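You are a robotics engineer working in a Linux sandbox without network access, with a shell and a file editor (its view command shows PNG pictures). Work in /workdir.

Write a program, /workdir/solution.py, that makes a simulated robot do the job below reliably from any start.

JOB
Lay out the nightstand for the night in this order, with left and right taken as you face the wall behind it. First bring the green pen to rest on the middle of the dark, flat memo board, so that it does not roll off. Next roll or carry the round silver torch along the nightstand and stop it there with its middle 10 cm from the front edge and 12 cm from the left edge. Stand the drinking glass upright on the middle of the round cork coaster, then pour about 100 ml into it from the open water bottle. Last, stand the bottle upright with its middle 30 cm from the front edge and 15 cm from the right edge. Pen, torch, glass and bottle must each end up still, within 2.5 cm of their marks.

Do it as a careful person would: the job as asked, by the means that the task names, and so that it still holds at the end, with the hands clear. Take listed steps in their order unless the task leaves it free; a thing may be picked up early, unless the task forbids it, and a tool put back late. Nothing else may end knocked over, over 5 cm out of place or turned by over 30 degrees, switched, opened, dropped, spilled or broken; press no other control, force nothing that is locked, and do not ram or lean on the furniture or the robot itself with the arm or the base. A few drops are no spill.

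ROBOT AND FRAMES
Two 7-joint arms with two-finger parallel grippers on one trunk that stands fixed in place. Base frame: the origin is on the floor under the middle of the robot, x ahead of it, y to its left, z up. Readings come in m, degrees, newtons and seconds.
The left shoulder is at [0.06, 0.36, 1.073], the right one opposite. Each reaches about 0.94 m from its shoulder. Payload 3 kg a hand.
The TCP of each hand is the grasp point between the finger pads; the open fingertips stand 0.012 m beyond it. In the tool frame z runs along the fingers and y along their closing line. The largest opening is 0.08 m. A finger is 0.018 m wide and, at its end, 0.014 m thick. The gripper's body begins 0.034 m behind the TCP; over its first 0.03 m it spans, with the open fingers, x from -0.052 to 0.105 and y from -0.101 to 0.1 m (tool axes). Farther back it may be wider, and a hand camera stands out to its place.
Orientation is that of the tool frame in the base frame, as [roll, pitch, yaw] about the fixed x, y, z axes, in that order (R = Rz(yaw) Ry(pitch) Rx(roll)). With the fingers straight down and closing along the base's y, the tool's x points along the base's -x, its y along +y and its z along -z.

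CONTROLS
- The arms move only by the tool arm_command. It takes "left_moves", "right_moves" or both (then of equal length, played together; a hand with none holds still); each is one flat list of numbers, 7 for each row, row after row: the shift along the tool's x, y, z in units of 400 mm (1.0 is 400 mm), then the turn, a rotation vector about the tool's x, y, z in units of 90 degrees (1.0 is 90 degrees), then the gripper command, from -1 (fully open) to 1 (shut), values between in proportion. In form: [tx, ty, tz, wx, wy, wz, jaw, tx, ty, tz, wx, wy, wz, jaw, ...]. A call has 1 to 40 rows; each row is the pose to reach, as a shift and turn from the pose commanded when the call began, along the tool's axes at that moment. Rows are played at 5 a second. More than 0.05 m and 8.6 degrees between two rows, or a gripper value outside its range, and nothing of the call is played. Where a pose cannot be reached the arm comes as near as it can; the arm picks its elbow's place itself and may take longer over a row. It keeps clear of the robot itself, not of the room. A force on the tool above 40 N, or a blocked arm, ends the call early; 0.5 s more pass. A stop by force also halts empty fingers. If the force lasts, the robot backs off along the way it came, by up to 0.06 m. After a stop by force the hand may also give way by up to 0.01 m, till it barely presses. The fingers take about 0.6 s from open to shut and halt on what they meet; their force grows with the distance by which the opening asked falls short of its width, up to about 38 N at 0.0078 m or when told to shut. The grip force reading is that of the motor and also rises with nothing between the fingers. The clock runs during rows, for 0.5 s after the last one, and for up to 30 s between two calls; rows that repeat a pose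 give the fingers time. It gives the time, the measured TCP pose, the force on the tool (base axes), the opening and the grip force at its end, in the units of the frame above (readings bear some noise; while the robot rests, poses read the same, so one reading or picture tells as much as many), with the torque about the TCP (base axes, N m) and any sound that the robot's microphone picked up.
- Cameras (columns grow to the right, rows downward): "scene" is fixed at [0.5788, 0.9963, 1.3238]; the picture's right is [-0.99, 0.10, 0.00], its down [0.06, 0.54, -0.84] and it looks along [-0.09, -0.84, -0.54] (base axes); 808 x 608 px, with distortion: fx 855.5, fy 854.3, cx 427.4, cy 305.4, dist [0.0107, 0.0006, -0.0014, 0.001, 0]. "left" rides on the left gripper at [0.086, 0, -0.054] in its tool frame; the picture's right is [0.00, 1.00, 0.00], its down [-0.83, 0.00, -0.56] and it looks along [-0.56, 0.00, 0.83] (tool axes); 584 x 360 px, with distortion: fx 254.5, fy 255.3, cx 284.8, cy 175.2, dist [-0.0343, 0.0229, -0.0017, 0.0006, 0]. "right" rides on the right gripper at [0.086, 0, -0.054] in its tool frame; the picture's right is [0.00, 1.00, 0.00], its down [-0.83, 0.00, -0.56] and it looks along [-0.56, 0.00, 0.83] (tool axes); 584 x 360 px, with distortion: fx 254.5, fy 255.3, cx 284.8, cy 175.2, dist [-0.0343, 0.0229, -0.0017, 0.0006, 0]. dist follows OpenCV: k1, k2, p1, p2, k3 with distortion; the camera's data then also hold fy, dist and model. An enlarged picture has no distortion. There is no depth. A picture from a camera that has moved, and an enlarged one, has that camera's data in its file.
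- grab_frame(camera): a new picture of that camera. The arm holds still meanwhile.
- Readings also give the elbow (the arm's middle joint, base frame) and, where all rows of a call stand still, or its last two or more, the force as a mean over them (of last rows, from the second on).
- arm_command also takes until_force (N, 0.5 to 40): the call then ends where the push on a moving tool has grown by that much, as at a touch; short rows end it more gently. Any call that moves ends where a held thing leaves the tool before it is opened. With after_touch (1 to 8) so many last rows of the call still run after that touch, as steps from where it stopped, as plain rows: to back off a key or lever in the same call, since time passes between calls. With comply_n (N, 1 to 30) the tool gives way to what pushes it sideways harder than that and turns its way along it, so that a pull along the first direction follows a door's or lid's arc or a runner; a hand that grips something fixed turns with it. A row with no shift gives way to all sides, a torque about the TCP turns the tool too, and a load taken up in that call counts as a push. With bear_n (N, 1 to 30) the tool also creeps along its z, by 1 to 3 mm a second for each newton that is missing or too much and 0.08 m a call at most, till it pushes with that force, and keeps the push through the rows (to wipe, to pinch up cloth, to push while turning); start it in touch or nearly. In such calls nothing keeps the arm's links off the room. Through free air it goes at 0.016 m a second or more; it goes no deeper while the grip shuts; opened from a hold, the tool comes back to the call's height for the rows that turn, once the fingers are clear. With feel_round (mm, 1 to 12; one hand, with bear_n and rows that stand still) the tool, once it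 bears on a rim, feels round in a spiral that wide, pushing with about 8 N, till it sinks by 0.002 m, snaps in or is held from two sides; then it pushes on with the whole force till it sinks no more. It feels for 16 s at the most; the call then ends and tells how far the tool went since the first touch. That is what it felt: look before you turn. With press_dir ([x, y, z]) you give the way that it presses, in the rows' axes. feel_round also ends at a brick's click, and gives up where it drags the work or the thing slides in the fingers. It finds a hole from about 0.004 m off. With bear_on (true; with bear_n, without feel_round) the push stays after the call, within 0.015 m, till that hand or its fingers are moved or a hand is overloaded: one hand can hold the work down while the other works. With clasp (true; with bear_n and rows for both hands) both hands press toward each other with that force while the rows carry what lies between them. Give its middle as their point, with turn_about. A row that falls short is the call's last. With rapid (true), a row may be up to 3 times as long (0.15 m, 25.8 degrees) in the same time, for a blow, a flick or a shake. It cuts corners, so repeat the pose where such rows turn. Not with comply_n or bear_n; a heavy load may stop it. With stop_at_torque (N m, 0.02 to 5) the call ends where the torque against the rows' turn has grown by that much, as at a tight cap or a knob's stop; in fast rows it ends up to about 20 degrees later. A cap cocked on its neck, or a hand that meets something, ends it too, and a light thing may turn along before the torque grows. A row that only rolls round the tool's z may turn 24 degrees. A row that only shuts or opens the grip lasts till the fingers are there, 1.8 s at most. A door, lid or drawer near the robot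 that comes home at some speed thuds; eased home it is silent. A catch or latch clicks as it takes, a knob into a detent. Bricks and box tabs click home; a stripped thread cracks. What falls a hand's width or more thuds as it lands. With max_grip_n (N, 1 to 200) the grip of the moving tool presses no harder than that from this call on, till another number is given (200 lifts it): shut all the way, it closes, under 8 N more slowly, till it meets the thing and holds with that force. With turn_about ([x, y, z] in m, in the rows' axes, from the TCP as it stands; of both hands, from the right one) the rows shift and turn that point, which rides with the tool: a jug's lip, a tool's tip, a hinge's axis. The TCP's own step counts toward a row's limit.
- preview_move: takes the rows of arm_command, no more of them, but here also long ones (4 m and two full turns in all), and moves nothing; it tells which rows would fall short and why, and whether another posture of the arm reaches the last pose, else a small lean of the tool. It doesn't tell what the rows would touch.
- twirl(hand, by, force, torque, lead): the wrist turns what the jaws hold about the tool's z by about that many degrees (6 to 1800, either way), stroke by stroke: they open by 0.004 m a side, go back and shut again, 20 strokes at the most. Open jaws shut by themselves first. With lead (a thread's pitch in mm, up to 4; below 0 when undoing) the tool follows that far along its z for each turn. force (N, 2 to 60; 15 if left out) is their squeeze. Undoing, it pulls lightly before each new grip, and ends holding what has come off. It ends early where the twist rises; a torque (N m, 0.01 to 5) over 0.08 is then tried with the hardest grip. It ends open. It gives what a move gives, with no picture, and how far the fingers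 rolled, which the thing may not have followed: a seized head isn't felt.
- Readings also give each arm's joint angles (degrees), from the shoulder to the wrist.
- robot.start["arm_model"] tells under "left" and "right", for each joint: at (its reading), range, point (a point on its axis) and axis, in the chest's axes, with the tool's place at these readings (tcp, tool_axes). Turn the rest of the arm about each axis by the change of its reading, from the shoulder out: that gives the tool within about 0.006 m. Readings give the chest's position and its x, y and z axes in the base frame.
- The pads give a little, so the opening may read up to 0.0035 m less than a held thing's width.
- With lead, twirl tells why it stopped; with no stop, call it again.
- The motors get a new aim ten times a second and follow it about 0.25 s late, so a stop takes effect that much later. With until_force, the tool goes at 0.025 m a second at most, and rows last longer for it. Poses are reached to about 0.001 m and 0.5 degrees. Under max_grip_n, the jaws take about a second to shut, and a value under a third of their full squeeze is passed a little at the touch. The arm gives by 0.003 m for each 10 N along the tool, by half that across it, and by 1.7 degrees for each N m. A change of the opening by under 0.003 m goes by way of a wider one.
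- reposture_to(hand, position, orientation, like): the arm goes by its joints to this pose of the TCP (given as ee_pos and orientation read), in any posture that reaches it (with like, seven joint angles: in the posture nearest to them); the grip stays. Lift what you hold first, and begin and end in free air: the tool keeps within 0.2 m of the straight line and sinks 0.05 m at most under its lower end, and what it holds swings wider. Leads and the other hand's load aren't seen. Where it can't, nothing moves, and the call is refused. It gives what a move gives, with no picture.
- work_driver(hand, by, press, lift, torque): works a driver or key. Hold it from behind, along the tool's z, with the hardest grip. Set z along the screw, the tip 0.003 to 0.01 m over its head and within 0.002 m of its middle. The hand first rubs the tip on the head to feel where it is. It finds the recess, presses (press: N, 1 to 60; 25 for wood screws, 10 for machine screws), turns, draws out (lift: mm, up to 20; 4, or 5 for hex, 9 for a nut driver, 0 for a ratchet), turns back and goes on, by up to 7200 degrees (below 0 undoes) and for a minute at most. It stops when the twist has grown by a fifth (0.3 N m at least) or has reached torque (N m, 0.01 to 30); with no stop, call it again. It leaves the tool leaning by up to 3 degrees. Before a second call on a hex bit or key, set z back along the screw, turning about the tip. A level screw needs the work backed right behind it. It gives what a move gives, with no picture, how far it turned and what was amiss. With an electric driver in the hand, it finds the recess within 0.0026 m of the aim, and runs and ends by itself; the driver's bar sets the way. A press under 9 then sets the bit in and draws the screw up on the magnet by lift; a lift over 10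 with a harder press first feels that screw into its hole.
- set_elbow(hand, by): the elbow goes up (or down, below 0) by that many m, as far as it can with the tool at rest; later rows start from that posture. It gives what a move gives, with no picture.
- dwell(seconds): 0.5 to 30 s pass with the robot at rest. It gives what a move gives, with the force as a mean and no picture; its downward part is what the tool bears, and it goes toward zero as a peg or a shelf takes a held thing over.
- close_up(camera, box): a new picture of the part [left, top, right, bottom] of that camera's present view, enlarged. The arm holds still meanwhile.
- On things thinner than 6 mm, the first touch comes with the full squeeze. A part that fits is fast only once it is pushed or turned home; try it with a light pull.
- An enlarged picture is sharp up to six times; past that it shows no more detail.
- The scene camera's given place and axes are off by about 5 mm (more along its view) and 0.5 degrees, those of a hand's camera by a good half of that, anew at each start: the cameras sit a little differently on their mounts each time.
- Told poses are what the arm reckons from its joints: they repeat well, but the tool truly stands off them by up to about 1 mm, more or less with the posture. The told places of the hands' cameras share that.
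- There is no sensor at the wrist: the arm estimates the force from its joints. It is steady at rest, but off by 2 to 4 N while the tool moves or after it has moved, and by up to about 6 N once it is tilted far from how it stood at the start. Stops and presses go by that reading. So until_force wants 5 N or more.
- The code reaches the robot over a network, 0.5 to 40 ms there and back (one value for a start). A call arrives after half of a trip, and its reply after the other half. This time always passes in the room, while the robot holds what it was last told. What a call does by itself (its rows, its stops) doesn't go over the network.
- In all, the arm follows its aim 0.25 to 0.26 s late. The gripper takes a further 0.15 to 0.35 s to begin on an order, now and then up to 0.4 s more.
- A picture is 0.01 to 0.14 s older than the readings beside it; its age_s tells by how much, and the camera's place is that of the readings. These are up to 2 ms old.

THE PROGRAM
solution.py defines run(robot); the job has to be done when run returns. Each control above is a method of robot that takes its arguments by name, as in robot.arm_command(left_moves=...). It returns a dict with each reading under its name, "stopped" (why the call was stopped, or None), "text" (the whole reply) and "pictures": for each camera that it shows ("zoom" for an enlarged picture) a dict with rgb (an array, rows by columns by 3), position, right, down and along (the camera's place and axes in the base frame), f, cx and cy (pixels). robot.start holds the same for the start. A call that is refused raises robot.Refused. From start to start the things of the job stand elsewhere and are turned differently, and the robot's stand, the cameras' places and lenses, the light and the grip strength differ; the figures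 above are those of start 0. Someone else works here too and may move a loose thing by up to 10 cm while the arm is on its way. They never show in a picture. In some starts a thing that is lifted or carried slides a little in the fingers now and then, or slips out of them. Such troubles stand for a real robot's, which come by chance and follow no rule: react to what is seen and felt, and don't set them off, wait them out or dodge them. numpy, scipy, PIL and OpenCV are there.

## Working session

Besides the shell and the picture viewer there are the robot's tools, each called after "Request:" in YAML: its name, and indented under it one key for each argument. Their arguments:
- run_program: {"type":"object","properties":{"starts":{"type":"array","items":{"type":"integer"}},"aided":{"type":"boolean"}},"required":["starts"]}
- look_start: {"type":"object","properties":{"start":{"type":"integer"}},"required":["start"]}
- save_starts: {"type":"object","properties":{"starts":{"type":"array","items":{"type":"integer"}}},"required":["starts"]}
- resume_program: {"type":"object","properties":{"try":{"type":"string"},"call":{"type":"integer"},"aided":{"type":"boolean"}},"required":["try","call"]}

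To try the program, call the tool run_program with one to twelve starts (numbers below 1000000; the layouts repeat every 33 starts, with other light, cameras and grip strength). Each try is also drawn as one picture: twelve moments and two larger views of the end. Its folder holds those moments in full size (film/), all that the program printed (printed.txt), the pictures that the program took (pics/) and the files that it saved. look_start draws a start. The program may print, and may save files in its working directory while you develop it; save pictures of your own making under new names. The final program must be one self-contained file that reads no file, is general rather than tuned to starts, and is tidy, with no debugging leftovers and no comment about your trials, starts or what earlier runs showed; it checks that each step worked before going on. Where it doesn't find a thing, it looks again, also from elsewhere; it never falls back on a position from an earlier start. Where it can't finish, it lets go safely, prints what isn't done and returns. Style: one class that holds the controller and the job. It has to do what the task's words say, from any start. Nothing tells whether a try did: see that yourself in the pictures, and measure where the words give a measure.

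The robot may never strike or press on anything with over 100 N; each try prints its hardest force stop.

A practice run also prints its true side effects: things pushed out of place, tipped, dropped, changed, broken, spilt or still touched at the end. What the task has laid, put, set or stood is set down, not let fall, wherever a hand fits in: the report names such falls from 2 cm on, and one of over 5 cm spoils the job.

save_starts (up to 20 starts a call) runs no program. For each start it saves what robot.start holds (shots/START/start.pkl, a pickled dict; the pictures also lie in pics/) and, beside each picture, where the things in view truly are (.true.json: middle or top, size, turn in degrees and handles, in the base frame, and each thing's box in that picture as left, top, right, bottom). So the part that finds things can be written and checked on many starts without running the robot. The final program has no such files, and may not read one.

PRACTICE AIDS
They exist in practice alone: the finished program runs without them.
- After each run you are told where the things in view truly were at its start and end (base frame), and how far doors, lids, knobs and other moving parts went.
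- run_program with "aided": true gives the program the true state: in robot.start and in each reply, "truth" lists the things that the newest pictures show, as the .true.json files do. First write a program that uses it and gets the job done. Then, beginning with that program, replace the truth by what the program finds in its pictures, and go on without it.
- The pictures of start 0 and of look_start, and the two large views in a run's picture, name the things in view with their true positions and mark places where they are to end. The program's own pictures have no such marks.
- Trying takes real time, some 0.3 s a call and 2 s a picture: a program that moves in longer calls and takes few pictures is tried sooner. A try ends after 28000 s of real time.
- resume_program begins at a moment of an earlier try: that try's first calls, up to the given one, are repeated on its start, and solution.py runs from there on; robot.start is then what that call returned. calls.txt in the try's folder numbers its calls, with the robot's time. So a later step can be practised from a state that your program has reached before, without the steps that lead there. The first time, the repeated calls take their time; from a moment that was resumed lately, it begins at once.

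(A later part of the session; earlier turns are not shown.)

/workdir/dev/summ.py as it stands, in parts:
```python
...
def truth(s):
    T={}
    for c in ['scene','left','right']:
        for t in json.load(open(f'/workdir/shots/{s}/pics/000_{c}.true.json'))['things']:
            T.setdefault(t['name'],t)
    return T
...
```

View /workdir/dev/m1.png

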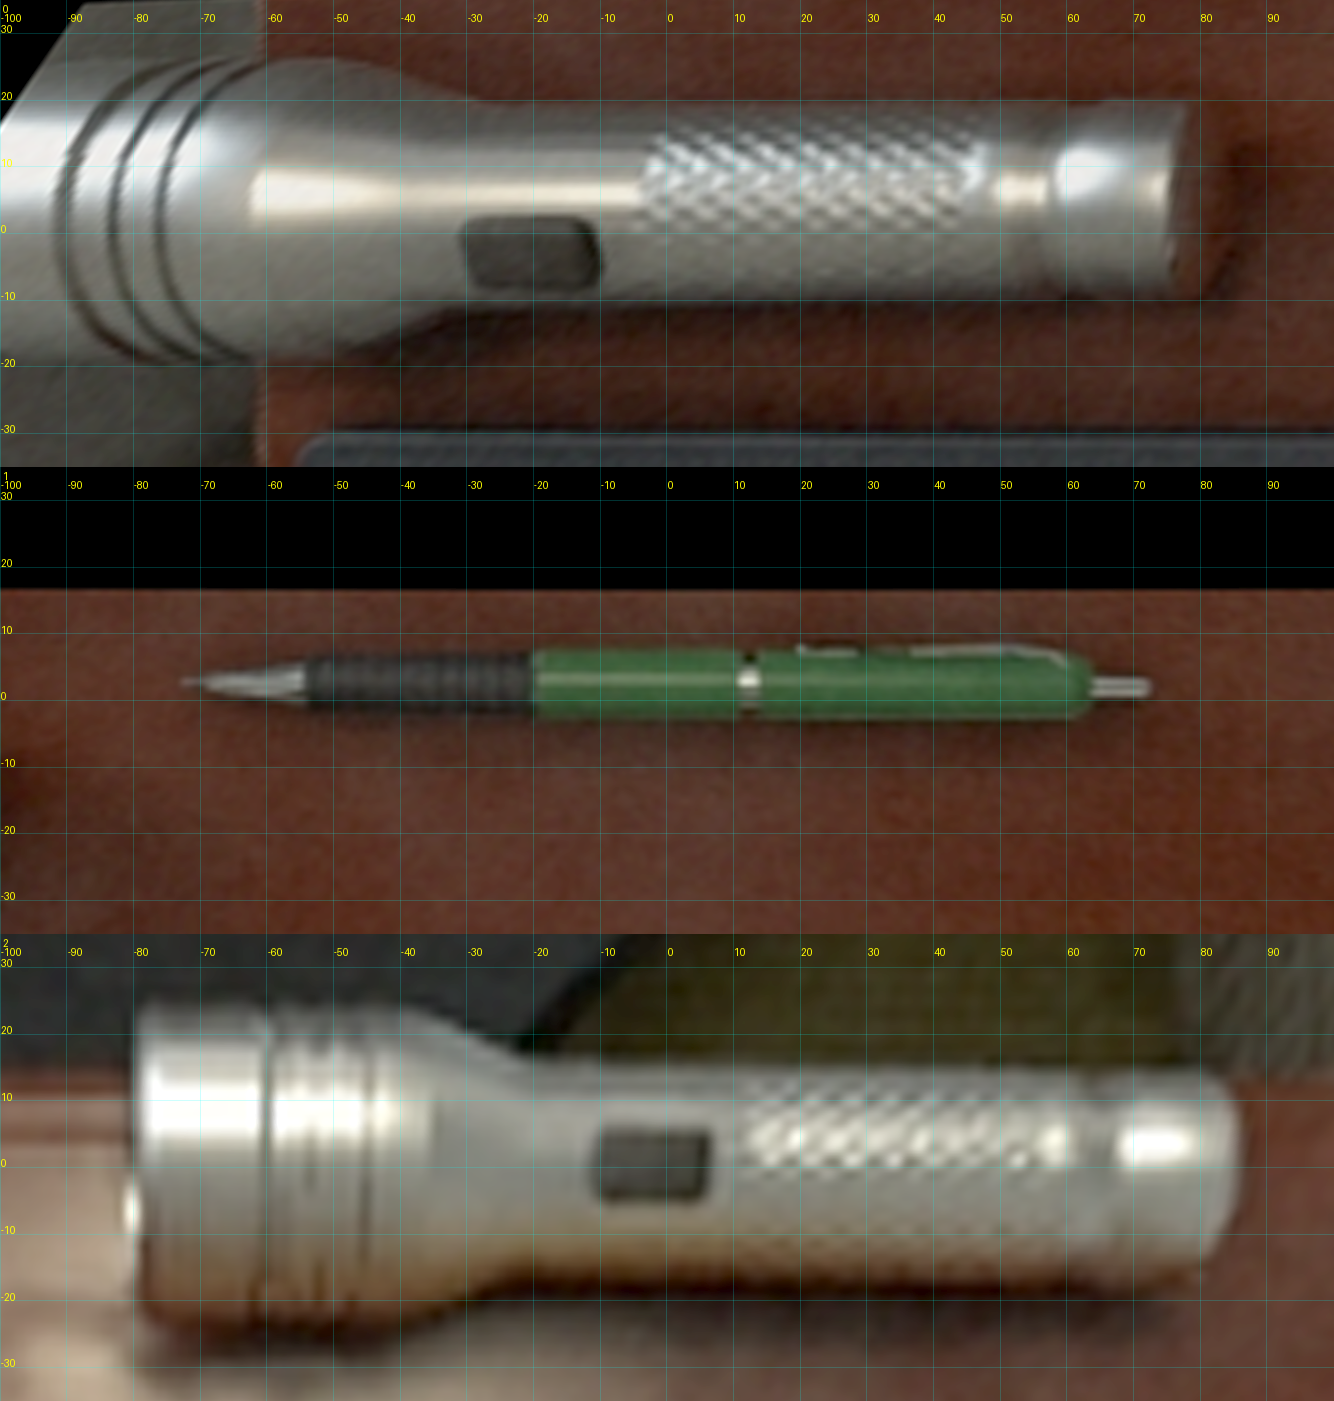

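```bash
cd /workdir; ls; ls dev runs; cat dev/base.py; cat dev/kin.py; cat dev/summ.py; cat dev/mont.py; cat dev/rect.py
```

```text
dev
pics
runs
shots
solution.py
start0
dev:
__pycache__
base.py
carve.npz
carve.py
kin.py
m1.png
m2.png
mont.py
pourcalc.py
rect.py
summ.py
t1.py

runs:
003_start2
004_start2
005_start8
006_start26
import numpy as np, time, pickle, os
from scipy.spatial.transform import Rotation as Rot
def rpy(o): return Rot.from_euler('xyz',o,degrees=True).as_matrix()
def tool(az,pitch,roll=0.):
    """fingers point toward azimuth az, 'pitch' deg from straight down; roll 0: camera on the near/lower side"""
    return (Rot.from_euler('z',az,degrees=True)*Rot.from_euler('y',-pitch,degrees=True)*Rot.from_matrix(np.diag([-1.,1,-1]))*Rot.from_euler('z',roll,degrees=True)).as_matrix()
class Base:
    def __init__(s,robot):
        s.r=robot; s.last=robot.start
        s.cmd={h:(np.array(s.last[h+'_ee_pos']),rpy(s.last[h+'_orientation'])) for h in('left','right')}
        s.jaw={'left':-1.,'right':-1.}; s.n=0
    def meas(s,h): return np.array(s.last[h+'_ee_pos']),rpy(s.last[h+'_orientation'])
    def path(s,h,poses,step=0.045,turn=8.,hold=0,**kw):
        pts=[];p0,R0=s.cmd[h]
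        for p,R in poses:
            p=np.array(p,float);rv=Rot.from_matrix(R0.T@R).as_rotvec()
            n=max(1,int(np.ceil(max(np.linalg.norm(p-p0)/step,np.degrees(np.linalg.norm(rv))/turn))))
            for k in range(1,n+1): pts.append((p0+(p-p0)*k/n,R0@Rot.from_rotvec(rv*k/n).as_matrix()))
            p0,R0=p,R
        pts+=[pts[-1]]*hold
        while pts:
            ch,pts=pts[:20],pts[20:]
            p0,R0=s.cmd[h];rows=[]
            for p,R in ch: rows+=list(R0.T@(p-p0)/0.4)+list(Rot.from_matrix(R0.T@R).as_rotvec()/(np.pi/2))+[s.jaw[h]]
            t=time.time()
            s.last=s.r.arm_command(**{h+'_moves':[float(x) for x in rows]},**kw)
            s.cmd[h]=ch[-1]
            p,R=s.meas(h)
            print(h,'t',s.last['time_s'],'rt %.1f'%(time.time()-t),'err',np.round((p-ch[-1][0])*1000,1),np.round(np.degrees(Rot.from_matrix(R@ch[-1][1].T).as_rotvec()),1),'F',s.last[h+'_contact_force'],'w',s.last[h+'_gripper_width'],s.last[h+'_grasp_force'],'q',s.last[h+'_joint angles'],s.last['stopped'],list(s.last.get('pictures',{})))
            if s.last['stopped']:
                print(s.last['text']); s.cmd[h]=s.meas(h); return False
        return True
    def go(s,h,p,R,**kw): return s.path(h,[(p,R)],**kw)
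    def grip(s,h,w,n=6,**kw):
        s.jaw[h]=float(np.clip(1-w/0.04,-1,1)); return s.path(h,[s.cmd[h]],hold=n,**kw)
    def save(s,name,pic):
        pickle.dump(pic,open(f'{name}.pkl','wb'))
    def pic(s,cam,name=None):
        t=time.time();r=s.r.grab_frame(camera=cam);p=r['pictures'][cam]; print('pic',cam,'rt %.1f'%(time.time()-t),r.get('time_s'))
        if name: s.save(name,p)
        return p
    def zoom(s,cam,box,name=None):
        t=time.time();r=s.r.close_up(camera=cam,box=[int(b) for b in box]);p=r['pictures']['zoom']; print('zoom',box,p['rgb'].shape,p['f'],p['cx'],p['cy'],'rt %.1f'%(time.time()-t))
        if name: s.save(name,p)
        return p
def project(pic,P):
    P=np.atleast_2d(P)-pic['position']
    z=P@pic['along'];x=P@pic['right']/z;y=P@pic['down']/z
    d=pic.get('dist')
    if d is not None:
        k1,k2,p1,p2,k3=d;r2=x*x+y*y;g=1+k1*r2+k2*r2*r2+k3*r2**3
        x,y=x*g+2*p1*x*y+p2*(r2+2*x*x),y*g+p1*(r2+2*y*y)+2*p2*x*y
    return np.stack([pic['f']*x+pic['cx'],pic.get('fy',pic['f'])*y+pic['cy']],-1)
def ray(pic,uv):
    import cv2
    uv=np.atleast_2d(np.array(uv,float))
    K=np.array([[pic['f'],0,pic['cx']],[0,pic.get('fy',pic['f']),pic['cy']],[0,0,1]])
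    d=pic.get('dist'); d=np.zeros(5) if d is None else np.array(d,float)
    n=cv2.undistortPoints(uv.reshape(-1,1,2),K,d).reshape(-1,2)
    return n[:,:1]*pic['right']+n[:,1:]*pic['down']+pic['along']
def onplane(pic,uv,z):
    d=ray(pic,uv);return pic['position']+d*((z-pic['position'][2])/d[:,2])[:,None]
def boxaround(pic,P,half):
    u=project(pic,P)[0];h,w=pic['rgb'].shape[:2]
    return [max(0,u[0]-half[0]),max(0,u[1]-half[1]),min(w,u[0]+half[0]),min(h,u[1]+half[1])]
import numpy as np
from scipy.spatial.transform import Rotation as Rot
class Chain:
    def __init__(s,m,chest):
        s.at=np.radians(m['at']); s.lim=np.radians(m['range'])
        s.pt=np.array(m['point'])+chest; s.ax=np.array(m['axis']); s.ax/=np.linalg.norm(s.ax,axis=1)[:,None]
        s.tcp=np.array(m['tcp'])+chest; s.R0=Rot.from_matrix(np.array(m['tool_axes']).T).as_matrix()
        s.K=np.array([np.cross(np.eye(3),a) for a in s.ax]); s.K2=s.K@s.K
    def fk(s,q):
        q=np.atleast_2d(q); n=len(q); d=q-s.at
        R=np.tile(np.eye(3),(n,1,1)); t=np.zeros((n,3)); P=np.empty((n,7,3)); A=np.empty((n,7,3))
        for j in range(7):
            P[:,j]=R@s.pt[j]+t; A[:,j]=R@s.ax[j]
            R=R@(np.eye(3)+np.sin(d[:,j])[:,None,None]*s.K[j]+(1-np.cos(d[:,j]))[:,None,None]*s.K2[j])
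            t=P[:,j]-R@s.pt[j]
        return R@s.tcp+t,R@s.R0,P,A
    def step(s,q,p,R,w=None,rest=None,k=0,it=4,rw=1.):
        for i in range(it):
            p0,R0,P,A=s.fk(q)
            J=np.concatenate([np.cross(A,p0[:,None]-P),A*rw],2).transpose(0,2,1)
            e=np.concatenate([p-p0,rw*Rot.from_matrix(R@R0.transpose(0,2,1)).as_rotvec()],1)
            W=np.ones(7) if w is None else w
            JW=J*W
            Ji=JW.transpose(0,2,1)@np.linalg.inv(JW@J.transpose(0,2,1)+1e-4*np.eye(6))
            dq=(Ji@e[...,None])[...,0]
            if rest is not None and i==0:
                z=k*(rest-q); dq+=z-(Ji@(J@z[...,None]))[...,0]
            q=np.clip(q+dq,s.lim[:,0],s.lim[:,1])
        return q
import json,glob,pickle,numpy as np
names=['nightstand top','pen','torch','memo board','coaster','tumbler','water bottle']
def truth(s):
    T={}
    for c in ['scene','left','right']:
        for t in json.load(open(f'/workdir/shots/{s}/pics/000_{c}.true.json'))['things']:
            T.setdefault(t['name'],t)
    return T
if __name__=='__main__':
    alln=set()
    TT={s:truth(s) for s in range(40)}
    for s in TT: alln|=set(TT[s])
    print(alln)
    for n in names+['master switch','telephone key 0']:
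        print(n)
        for s in range(40):
            t=TT[s].get(n)
            if t is None: print(s,None); continue
            print(s,t.get('centre',t.get('top')),t.get('size'),t.get('yaw'),t.get('tilt',''),t.get('foot_top_z',''))
import sys,numpy as np
from PIL import Image,ImageDraw
def mont(files,out,cols,scale=1.0,gamma=0.7,crop=None,labels=None):
    ims=[]
    for i,f in enumerate(files):
        im=Image.open(f).convert('RGB') if isinstance(f,str) else Image.fromarray(f)
        if crop: im=im.crop(crop)
        if scale!=1: im=im.resize((int(im.width*scale),int(im.height*scale)),Image.LANCZOS)
        a=(255*(np.asarray(im)/255.)**gamma).astype(np.uint8); im=Image.fromarray(a)
        ImageDraw.Draw(im).text((3,3),labels[i] if labels else (f[-32:] if isinstance(f,str) else str(i)),fill=(255,255,0))
        ims.append(im)
    w=max(i.width for i in ims);h=max(i.height for i in ims)
    rows=(len(ims)+cols-1)//cols
    M=Image.new('RGB',(w*cols,h*rows))
    for k,im in enumerate(ims): M.paste(im,((k%cols)*w,(k//cols)*h))
    M.save(out)
import numpy as np,cv2,pickle
from base import *
from PIL import Image,ImageDraw
def plane(pic,o,ex,ey,xr,yr,res,gamma=0.7,grid=0.01):
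    xs=np.arange(xr[0],xr[1],res);ys=np.arange(yr[1],yr[0],-res)
    X,Y=np.meshgrid(xs,ys);P=np.array(o)+X[...,None]*np.array(ex)+Y[...,None]*np.array(ey)
    uv=project(pic,P.reshape(-1,3)).reshape(*X.shape,2).astype(np.float32)
    im=cv2.remap(pic['rgb'],uv[...,0],uv[...,1],cv2.INTER_CUBIC)
    im=(255*(im/255.)**gamma).astype(np.uint8)
    if grid:
        I=Image.fromarray(im);d=ImageDraw.Draw(I,'RGBA')
        for g in np.arange(np.ceil(xr[0]/grid),xr[1]/grid): 
            x=(g*grid-xr[0])/res;d.line([x,0,x,len(ys)],fill=(0,255,255,50));d.text((x+1,12),'%d'%round(g*grid*1000),fill=(255,255,0))
        for g in np.arange(np.ceil(yr[0]/grid),yr[1]/grid):
            y=(yr[1]-g*grid)/res;d.line([0,y,len(xs),y],fill=(0,255,255,50));d.text((1,y-10),'%d'%round(g*grid*1000),fill=(255,255,0))
        im=np.asarray(I)
    return im
def facing(pic,c,xr,yr,res,**k):
    d=np.array([c[0],c[1]])-pic['position'][:2];d/=np.linalg.norm(d)
    return plane(pic,[c[0],c[1],0.55],[d[1],-d[0],0],[0,0,1],xr,yr,res,**k)
```

```bash
cd /workdir; cat solution.py; cat dev/pourcalc.py; python3 -c "
import pickle
s=pickle.load(open('shots/0/start.pkl','rb'))
print(s.keys())
print(s['arm_model'])
print(s['text'][:1500])
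"; python3 --version; python3 -c "import numpy, scipy, cv2; print(numpy.__version__, scipy.__version__, cv2.__version__)"
```

```text
import sys,os
sys.path.insert(0,'/workdir/dev')
from base import *
import json
def run(robot):
    b=Base(robot)
    T={t['name']:t for t in robot.start['truth']}
    B=np.array(T['water bottle']['centre']);G=np.array(T['tumbler']['centre'])
    b.go('left',[0.45,0.25,0.98],tool(0,0))
    b.go('right',[0.50,-0.05,0.80],tool(0,0))
    for i,ro in enumerate((0,-60,-120,-180)):
        b.go('right',[0.50,-0.05,0.80],tool(0,0,ro),hold=2)
        ps=b.pic('scene','s%d'%i); z=b.zoom('scene',boxaround(ps,[0.5,-0.05,0.92],(200,150)),'h%d'%i)
        pickle.dump({k:v for k,v in b.last.items() if k!='pictures'},open('st%d.pkl'%i,'wb'))
    b.go('right',[0.50,-0.05,0.80],tool(0,70,-180))
    b.go('right',[0.53,-0.05,0.64],tool(0,80,-180),hold=2)
    ps=b.pic('scene','s4'); z=b.zoom('scene',boxaround(ps,[0.42,-0.05,0.70],(260,200)),'h4')
    pickle.dump({k:v for k,v in b.last.items() if k!='pictures'},open('st4.pkl','wb'))
    b.go('right',[0.55,-0.05,0.66],tool(0,90,-180),hold=2)
    p=b.pic('right','r0')
    b.go('right',[0.50,-0.05,0.85],tool(0,60,-180))
    b.go('right',[0.50,-0.05,0.85],tool(0,0,-180))
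    b.go('right',[0.50,-0.05,0.85],tool(0,0,-90))
    b.go('right',[0.50,-0.05,0.85],tool(0,0,0))
    b.go('right',[0.58,B[1],0.67],tool(0,25,0),hold=2)
    p=b.pic('right','r1')
    b.zoom('right',boxaround(p,B+[0,0,-0.04],(60,36)),'zb0')
    b.zoom('right',boxaround(p,B+[0,0,0.0],(60,36)),'zb1')
    b.zoom('right',boxaround(p,B+[0,0,0.055],(80,50)),'zb2')
    b.zoom('right',boxaround(p,G,(90,56)),'zg')
    b.go('right',[0.45,-0.2,0.95],tool(0,0,0))
import numpy as np
H=[0,0.003,0.108,0.113,0.120,0.131,0.142,0.152,0.157,0.175];R=[0.026,0.028,0.028,0.0272,0.0255,0.021,0.017,0.0135,0.0125,0.0124]
for wall in (0.0004,0.001):
    h=np.linspace(0.001,0.175,700);r=np.interp(h,H,R)-wall;dh=h[1]-h[0]
    V0=(np.pi*r*r)[h<0.142].sum()*dh*1e6
    print('V0',V0,'full',(np.pi*r*r).sum()*dh*1e6)
    for t in (50,55,60,65,70,74,76,78,80,81,82,83,84,85,86,88,90):
        a=np.radians(t);x=np.clip((-r[-1]+(0.175-h)/np.tan(a))/r,-1,1)
        V=(r*r*(np.pi-np.arccos(x)+x*np.sqrt(1-x*x))).sum()*dh*1e6
        print(t,round(V0-V,1),end='; ')
    print()
dict_keys(['stopped', 'text', 'time_s', 'left_ee_pos', 'left_orientation', 'left_contact_force', 'left_torque', 'left_gripper_width', 'left_grasp_force', 'left_joint angles', 'left_elbow', 'right_ee_pos', 'right_orientation', 'right_contact_force', 'right_torque', 'right_gripper_width', 'right_grasp_force', 'right_joint angles', 'right_elbow', 'chest position', 'chest axes', 'pictures', 'arm_model'])
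{'left': {'at': [27.36, 15.59, 1.31, 128.2, -0.59, 36.19, 29.1], 'range': [[-164.0, 164.0], [-99.0, 99.0], [-164.0, 164.0], [6.0, 174.0], [-164.0, 164.0], [-33.0, 179.0], [-209.0, 119.0]], 'point': [[0.06, 0.36, 0.0], [0.06, 0.36, 0.0], [0.1354, 0.321, 0.3044], [0.2051, 0.2828, 0.2822], [0.4619, 0.1409, 0.0212], [0.4619, 0.1409, 0.0212], [0.5389, 0.098, -0.0858]], 'axis': [[0.0, 0.0, -1.0], [0.4595, 0.8882, 0.0], [-0.2387, 0.1235, -0.9632], [0.4789, 0.8778, -0.0061], [-0.5163, 0.2873, 0.8068], [0.4862, 0.8738, -0.0001], [-0.0004, 0.0003, 1.0]], 'slides': [False, False, False, False, False, False, False], 'tcp': [0.5389, 0.098, -0.1858], 'tool_axes': [[-1.0, -0.0002, -0.0004], [-0.0002, 1.0, -0.0003], [0.0004, -0.0003, -1.0]]}, 'right': {'at': [0.81, 8.3, 0.25, 132.14, -0.04, 39.57, 1.06], 'range': [[-164.0, 164.0], [-99.0, 99.0], [-164.0, 164.0], [6.0, 174.0], [-164.0, 164.0], [-33.0, 179.0], [-209.0, 119.0]], 'point': [[0.06, -0.36, 0.0], [0.06, -0.36, 0.0], [0.1056, -0.3594, 0.3127], [0.1872, -0.3578, 0.3008], [0.4953, -0.352, 0.0573], [0.4953, -0.352, 0.0573], [0.5833, -0.3503, -0.0497]], 'axis': [[0.0, 0.0, 1.0], [-0.0142, 0.9999, 0.0], [0.1444, 0.002, 0.9895], [-0.0184, 0.9998, 0.0006], [0.6368, 0.0122, -0.771], [-0.019, 0.9998, 0.0002], [-0.0001, 0.0002, -1.0]], 'slides': [False, False, False, False, False, False, False], 'tcp': [0.5833, -0.3503, -0.1497], 'tool_axes': [[-1.0, -0.0005, 0.0001], [-0.0005, 1.0, 0.0002], [-0.0001, 0.0002, -1.0]]}}
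time_s: 0.0
left_ee_pos: [0.5389, 0.0981, 0.8872]
left_orientation: [-180.0, 0.0, -180.0]
left_contact_force: [0.0, 0.0, 0.0]
left_torque: [0.0, 0.0, 0.0]
left_gripper_width: 0.0799
left_grasp_force: 0.0
left_joint angles: [27.4, 15.6, 1.3, 128.2, -0.6, 36.2, 29.1]
left_elbow: [0.205, 0.2832, 1.3548]
right_ee_pos: [0.5834, -0.3503, 0.9233]
right_orientation: [-180.0, 0.0, -180.0]
right_contact_force: [0.0, 0.0, 0.0]
right_torque: [0.0, 0.0, 0.0]
right_gripper_width: 0.0799
right_grasp_force: 0.1
right_joint angles: [0.8, 8.3, 0.2, 132.1, 0.0, 39.6, 1.1]
right_elbow: [0.1868, -0.358, 1.3741]
chest position: [-0.0002, 0.0002, 1.073]
chest axes: [[1.0, 0.0, 0.0], [0.0, 1.0, 0.0], [0.0, 0.0, 1.0]]
Python 3.13.15
2.3.5 1.16.1 4.12.0
```

View /workdir/start0/pics/000_scene.png

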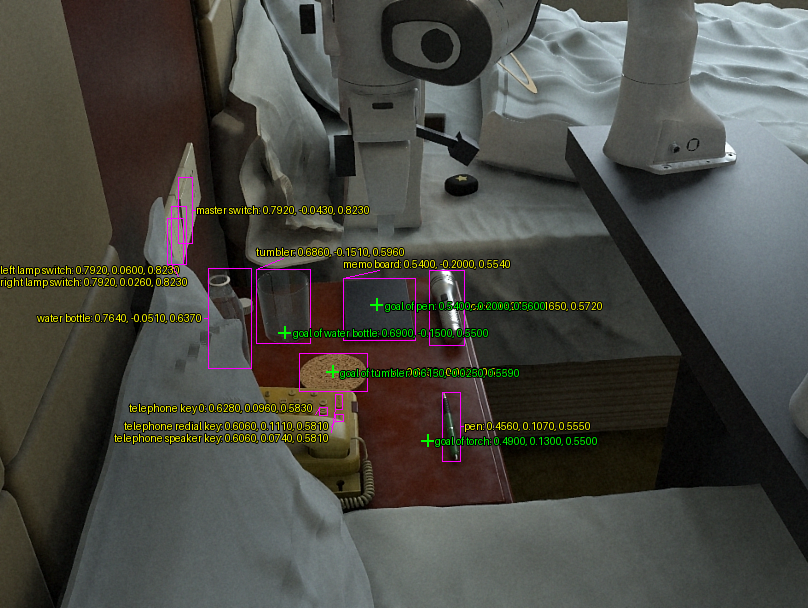

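```bash
cd /workdir/dev; python3 - <<'E'
from summ import truth
import numpy as np,pickle
for s in range(33):
    T=truth(s)
    st=pickle.load(open(f'/workdir/shots/{s}/start.pkl','rb'))
    n=T.get('nightstand top'); c=n.get('centre',n.get('top')); fr=c[0]-0.2; yc=c[1]-0.0014
    out=f'{s:2d} fr {fr:.2f} yc {yc:.3f} '
    for k in ['pen','torch','memo board','coaster','tumbler','water bottle']:
        t=T.get(k)
        if t is None: out+=' None'; continue
        p=t.get('centre',t.get('top'))
        out+=f' {k[:3]} {p[0]-fr:.3f},{p[1]-yc:+.3f}'
        if k in('pen','torch','memo board'): out+=f",{t['yaw']:.0f}"
    print(out)
print(truth(0)['pen'],truth(0)['torch'],truth(0)['memo board'],truth(0)['tumbler'],truth(0)['water bottle'],truth(0)['coaster'])
E
```

```text
 0 fr 0.39 yc -0.024  pen 0.066,+0.131,-90 tor 0.037,-0.141,-90 mem 0.150,-0.176,0 coa 0.225,-0.001 tum 0.296,-0.127 wat 0.374,-0.027
 1 fr 0.39 yc 0.026  pen 0.134,+0.063,-90 tor 0.055,-0.032,-90 mem 0.150,-0.176,0 coa 0.205,+0.001 tum 0.290,-0.116 wat 0.377,-0.056
 2 fr 0.44 yc 0.025  pen 0.118,+0.183,-90 tor 0.031,+0.048,-90 mem 0.113,-0.174,-77 coa 0.176,-0.032 tum 0.266,-0.152 wat 0.367,-0.061
 3 fr 0.44 yc 0.025  pen 0.156,+0.118,-90 tor 0.056,-0.120,-90 mem 0.150,-0.175,0 coa 0.200,-0.015 tum 0.370,-0.081 wat 0.319,+0.026
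 4 fr 0.44 yc 0.075  pen 0.121,+0.055,-90 tor 0.049,-0.156,-90 mem 0.150,-0.175,0 coa 0.233,-0.012 tum 0.274,-0.143 wat 0.354,-0.045
 5 fr 0.44 yc 0.075  pen 0.106,+0.025,-90 tor 0.042,+0.023,-90 mem 0.087,-0.213,104 coa 0.200,-0.015 tum 0.287,-0.155 wat 0.343,-0.031
 6 fr 0.44 yc 0.025  pen 0.089,+0.197,-90 tor 0.056,-0.051,-90 mem 0.150,-0.175,0 coa 0.200,-0.015 tum 0.321,-0.078 wat 0.319,+0.026
 7 fr 0.39 yc 0.075  pen 0.089,+0.172,-90 tor 0.054,-0.156,-90 mem 0.150,-0.175,0 coa 0.200,-0.015 tum 0.366,-0.101 wat 0.354,-0.003
 8 fr 0.39 yc 0.026  pen 0.038,-0.017,-90 tor 0.059,-0.200,-90 mem 0.150,-0.176,0 coa 0.200,-0.016 tum 0.368,-0.115 wat 0.351,-0.007
 9 fr 0.44 yc 0.076  pen 0.076,+0.204,-90 tor 0.062,+0.024,-90 mem 0.150,-0.176,0 coa 0.200,-0.016 tum 0.317,-0.097 wat 0.347,+0.014
10 fr 0.39 yc -0.024  pen 0.092,+0.184,-90 tor 0.048,-0.100,-90 mem 0.150,-0.176,0 coa 0.200,-0.016 tum 0.291,-0.140 wat 0.357,-0.013
11 fr 0.44 yc 0.025  pen 0.085,+0.107,-90 tor 0.040,+0.023,-90 mem 0.139,-0.221,-97 coa 0.200,-0.015 tum 0.334,-0.092 wat 0.353,+0.013
12 fr 0.44 yc -0.024  pen 0.040,+0.051,-90 tor 0.047,-0.178,-90 mem 0.155,-0.186,2 coa 0.200,-0.016 tum 0.290,-0.116 wat 0.366,-0.019
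13 fr 0.44 yc 0.025  pen 0.083,+0.126,-90 tor 0.043,-0.201,-90 mem 0.150,-0.175,0 coa 0.200,-0.015 tum 0.330,-0.091 wat 0.363,+0.001
14 fr 0.44 yc 0.075  pen 0.040,+0.160,-90 tor 0.030,-0.051,-90 mem 0.150,-0.175,0 coa 0.142,-0.012 tum 0.360,-0.102 wat 0.338,-0.011
15 fr 0.44 yc -0.024  pen 0.122,+0.030,-90 tor 0.059,+0.097,-90 mem 0.093,-0.177,179 coa 0.200,-0.016 tum 0.272,-0.148 wat 0.360,-0.034
16 fr 0.44 yc 0.026  pen 0.023,+0.176,-90 tor 0.038,-0.211,-90 mem 0.150,-0.176,0 coa 0.200,-0.016 tum 0.290,-0.116 wat 0.342,-0.003
17 fr 0.39 yc 0.075  pen 0.023,+0.114,-90 tor 0.104,+0.029,-90 mem 0.117,-0.185,40 coa 0.200,-0.015 tum 0.312,-0.096 wat 0.304,+0.014
18 fr 0.44 yc 0.075  pen 0.021,+0.030,-90 tor 0.062,+0.017,-90 mem 0.116,-0.179,124 coa 0.259,-0.007 tum 0.290,-0.115 wat 0.376,-0.048
19 fr 0.39 yc 0.075  pen 0.104,+0.116,-90 tor 0.044,-0.208,-90 mem 0.150,-0.175,0 coa 0.200,-0.015 tum 0.257,-0.169 wat 0.298,-0.015
20 fr 0.34 yc 0.025  pen 0.041,+0.204,-90 tor 0.044,-0.198,-90 mem 0.150,-0.175,0 coa 0.200,-0.015 tum 0.355,-0.102 wat 0.319,+0.026
21 fr 0.44 yc 0.075  pen 0.159,+0.155,-90 tor 0.045,+0.117,-90 mem 0.150,-0.175,0 coa 0.200,-0.015 tum 0.290,-0.133 wat 0.352,-0.015
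22 fr 0.44 yc 0.026  pen 0.098,+0.213,-90 tor 0.054,+0.037,-90 mem 0.150,-0.176,0 coa 0.200,-0.016 tum 0.284,-0.172 wat 0.311,-0.016
23 fr 0.44 yc -0.024  pen 0.019,+0.053,-90 tor 0.067,+0.034,-90 mem 0.150,-0.176,0 coa 0.200,-0.016 tum 0.319,-0.098 wat 0.319,+0.025
24 fr 0.44 yc -0.025  pen 0.163,+0.170,-90 tor 0.031,-0.130,-90 mem 0.150,-0.175,0 coa 0.200,-0.015 tum 0.310,-0.085 wat 0.346,+0.019
25 fr 0.39 yc 0.026  pen 0.035,+0.147,-90 tor 0.030,-0.179,-90 mem 0.150,-0.176,0 coa 0.054,-0.014 tum 0.353,-0.034 wat 0.380,-0.121
26 fr 0.39 yc 0.025  pen 0.122,+0.200,-90 tor 0.039,+0.103,-90 mem 0.150,-0.175,0 coa 0.211,-0.016 tum 0.290,-0.166 wat 0.360,-0.007
27 fr 0.44 yc 0.026  pen 0.116,+0.160,-90 tor 0.051,-0.141,-90 mem 0.150,-0.176,0 coa 0.200,-0.016 tum 0.365,-0.097 wat 0.359,+0.011
28 fr 0.34 yc 0.025  pen 0.114,+0.008,-90 tor 0.050,-0.117,-90 mem 0.150,-0.175,0 coa 0.200,-0.015 tum 0.369,-0.118 wat 0.347,-0.014
29 fr 0.39 yc -0.024  pen 0.131,+0.169,-90 tor 0.058,+0.074,-90 mem 0.150,-0.176,0 coa 0.200,-0.016 tum 0.340,-0.089 wat 0.319,+0.025
30 fr 0.44 yc -0.024  pen 0.091,+0.167,-90 tor 0.030,-0.053,-90 mem 0.150,-0.176,0 coa 0.200,-0.016 tum 0.290,-0.116 wat 0.319,-0.014
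31 fr 0.39 yc 0.026  pen 0.151,+0.207,-90 tor 0.032,+0.009,-90 mem 0.150,-0.176,0 coa 0.200,-0.016 tum 0.264,-0.128 wat 0.358,+0.009
32 fr 0.39 yc 0.025  pen 0.104,+0.079,-90 tor 0.061,+0.017,-90 mem 0.166,-0.192,11 coa 0.200,-0.015 tum 0.298,-0.144 wat 0.310,+0.006
{'name': 'pen', 'centre': [0.456, 0.107, 0.555], 'size': [0.142, 0.012, 0.01], 'yaw': -90.0, 'tilt': 0, 'foot_top_z': [0.55, 0.56], 'box': [442, 392, 460, 461]} {'name': 'torch', 'centre': [0.427, -0.165, 0.572], 'size': [0.167, 0.044, 0.044], 'yaw': -90.0, 'tilt': 0, 'foot_top_z': [0.55, 0.594], 'handles': [[0.426, -0.142, 0.568]], 'box': [429, 270, 464, 345]} {'name': 'memo board', 'centre': [0.54, -0.2, 0.554], 'size': [0.11, 0.172, 0.008], 'yaw': 0.0, 'tilt': 0, 'foot_top_z': [0.55, 0.557], 'box': [343, 278, 415, 340]} {'name': 'tumbler', 'centre': [0.686, -0.151, 0.596], 'size': [0.08, 0.078, 0.092], 'yaw': -7.0, 'tilt': 0, 'foot_top_z': [0.55, 0.642], 'box': [256, 269, 310, 343]} {'name': 'water bottle', 'centre': [0.764, -0.051, 0.637], 'size': [0.056, 0.056, 0.175], 'yaw': 161.0, 'tilt': 0, 'foot_top_z': [0.55, 0.725], 'box': [208, 268, 251, 368]} {'name': 'coaster', 'centre': [0.615, -0.025, 0.553], 'size': [0.1, 0.1, 0.006], 'yaw': -6.0, 'tilt': 0, 'foot_top_z': [0.55, 0.556], 'box': [299, 353, 367, 391]}
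```

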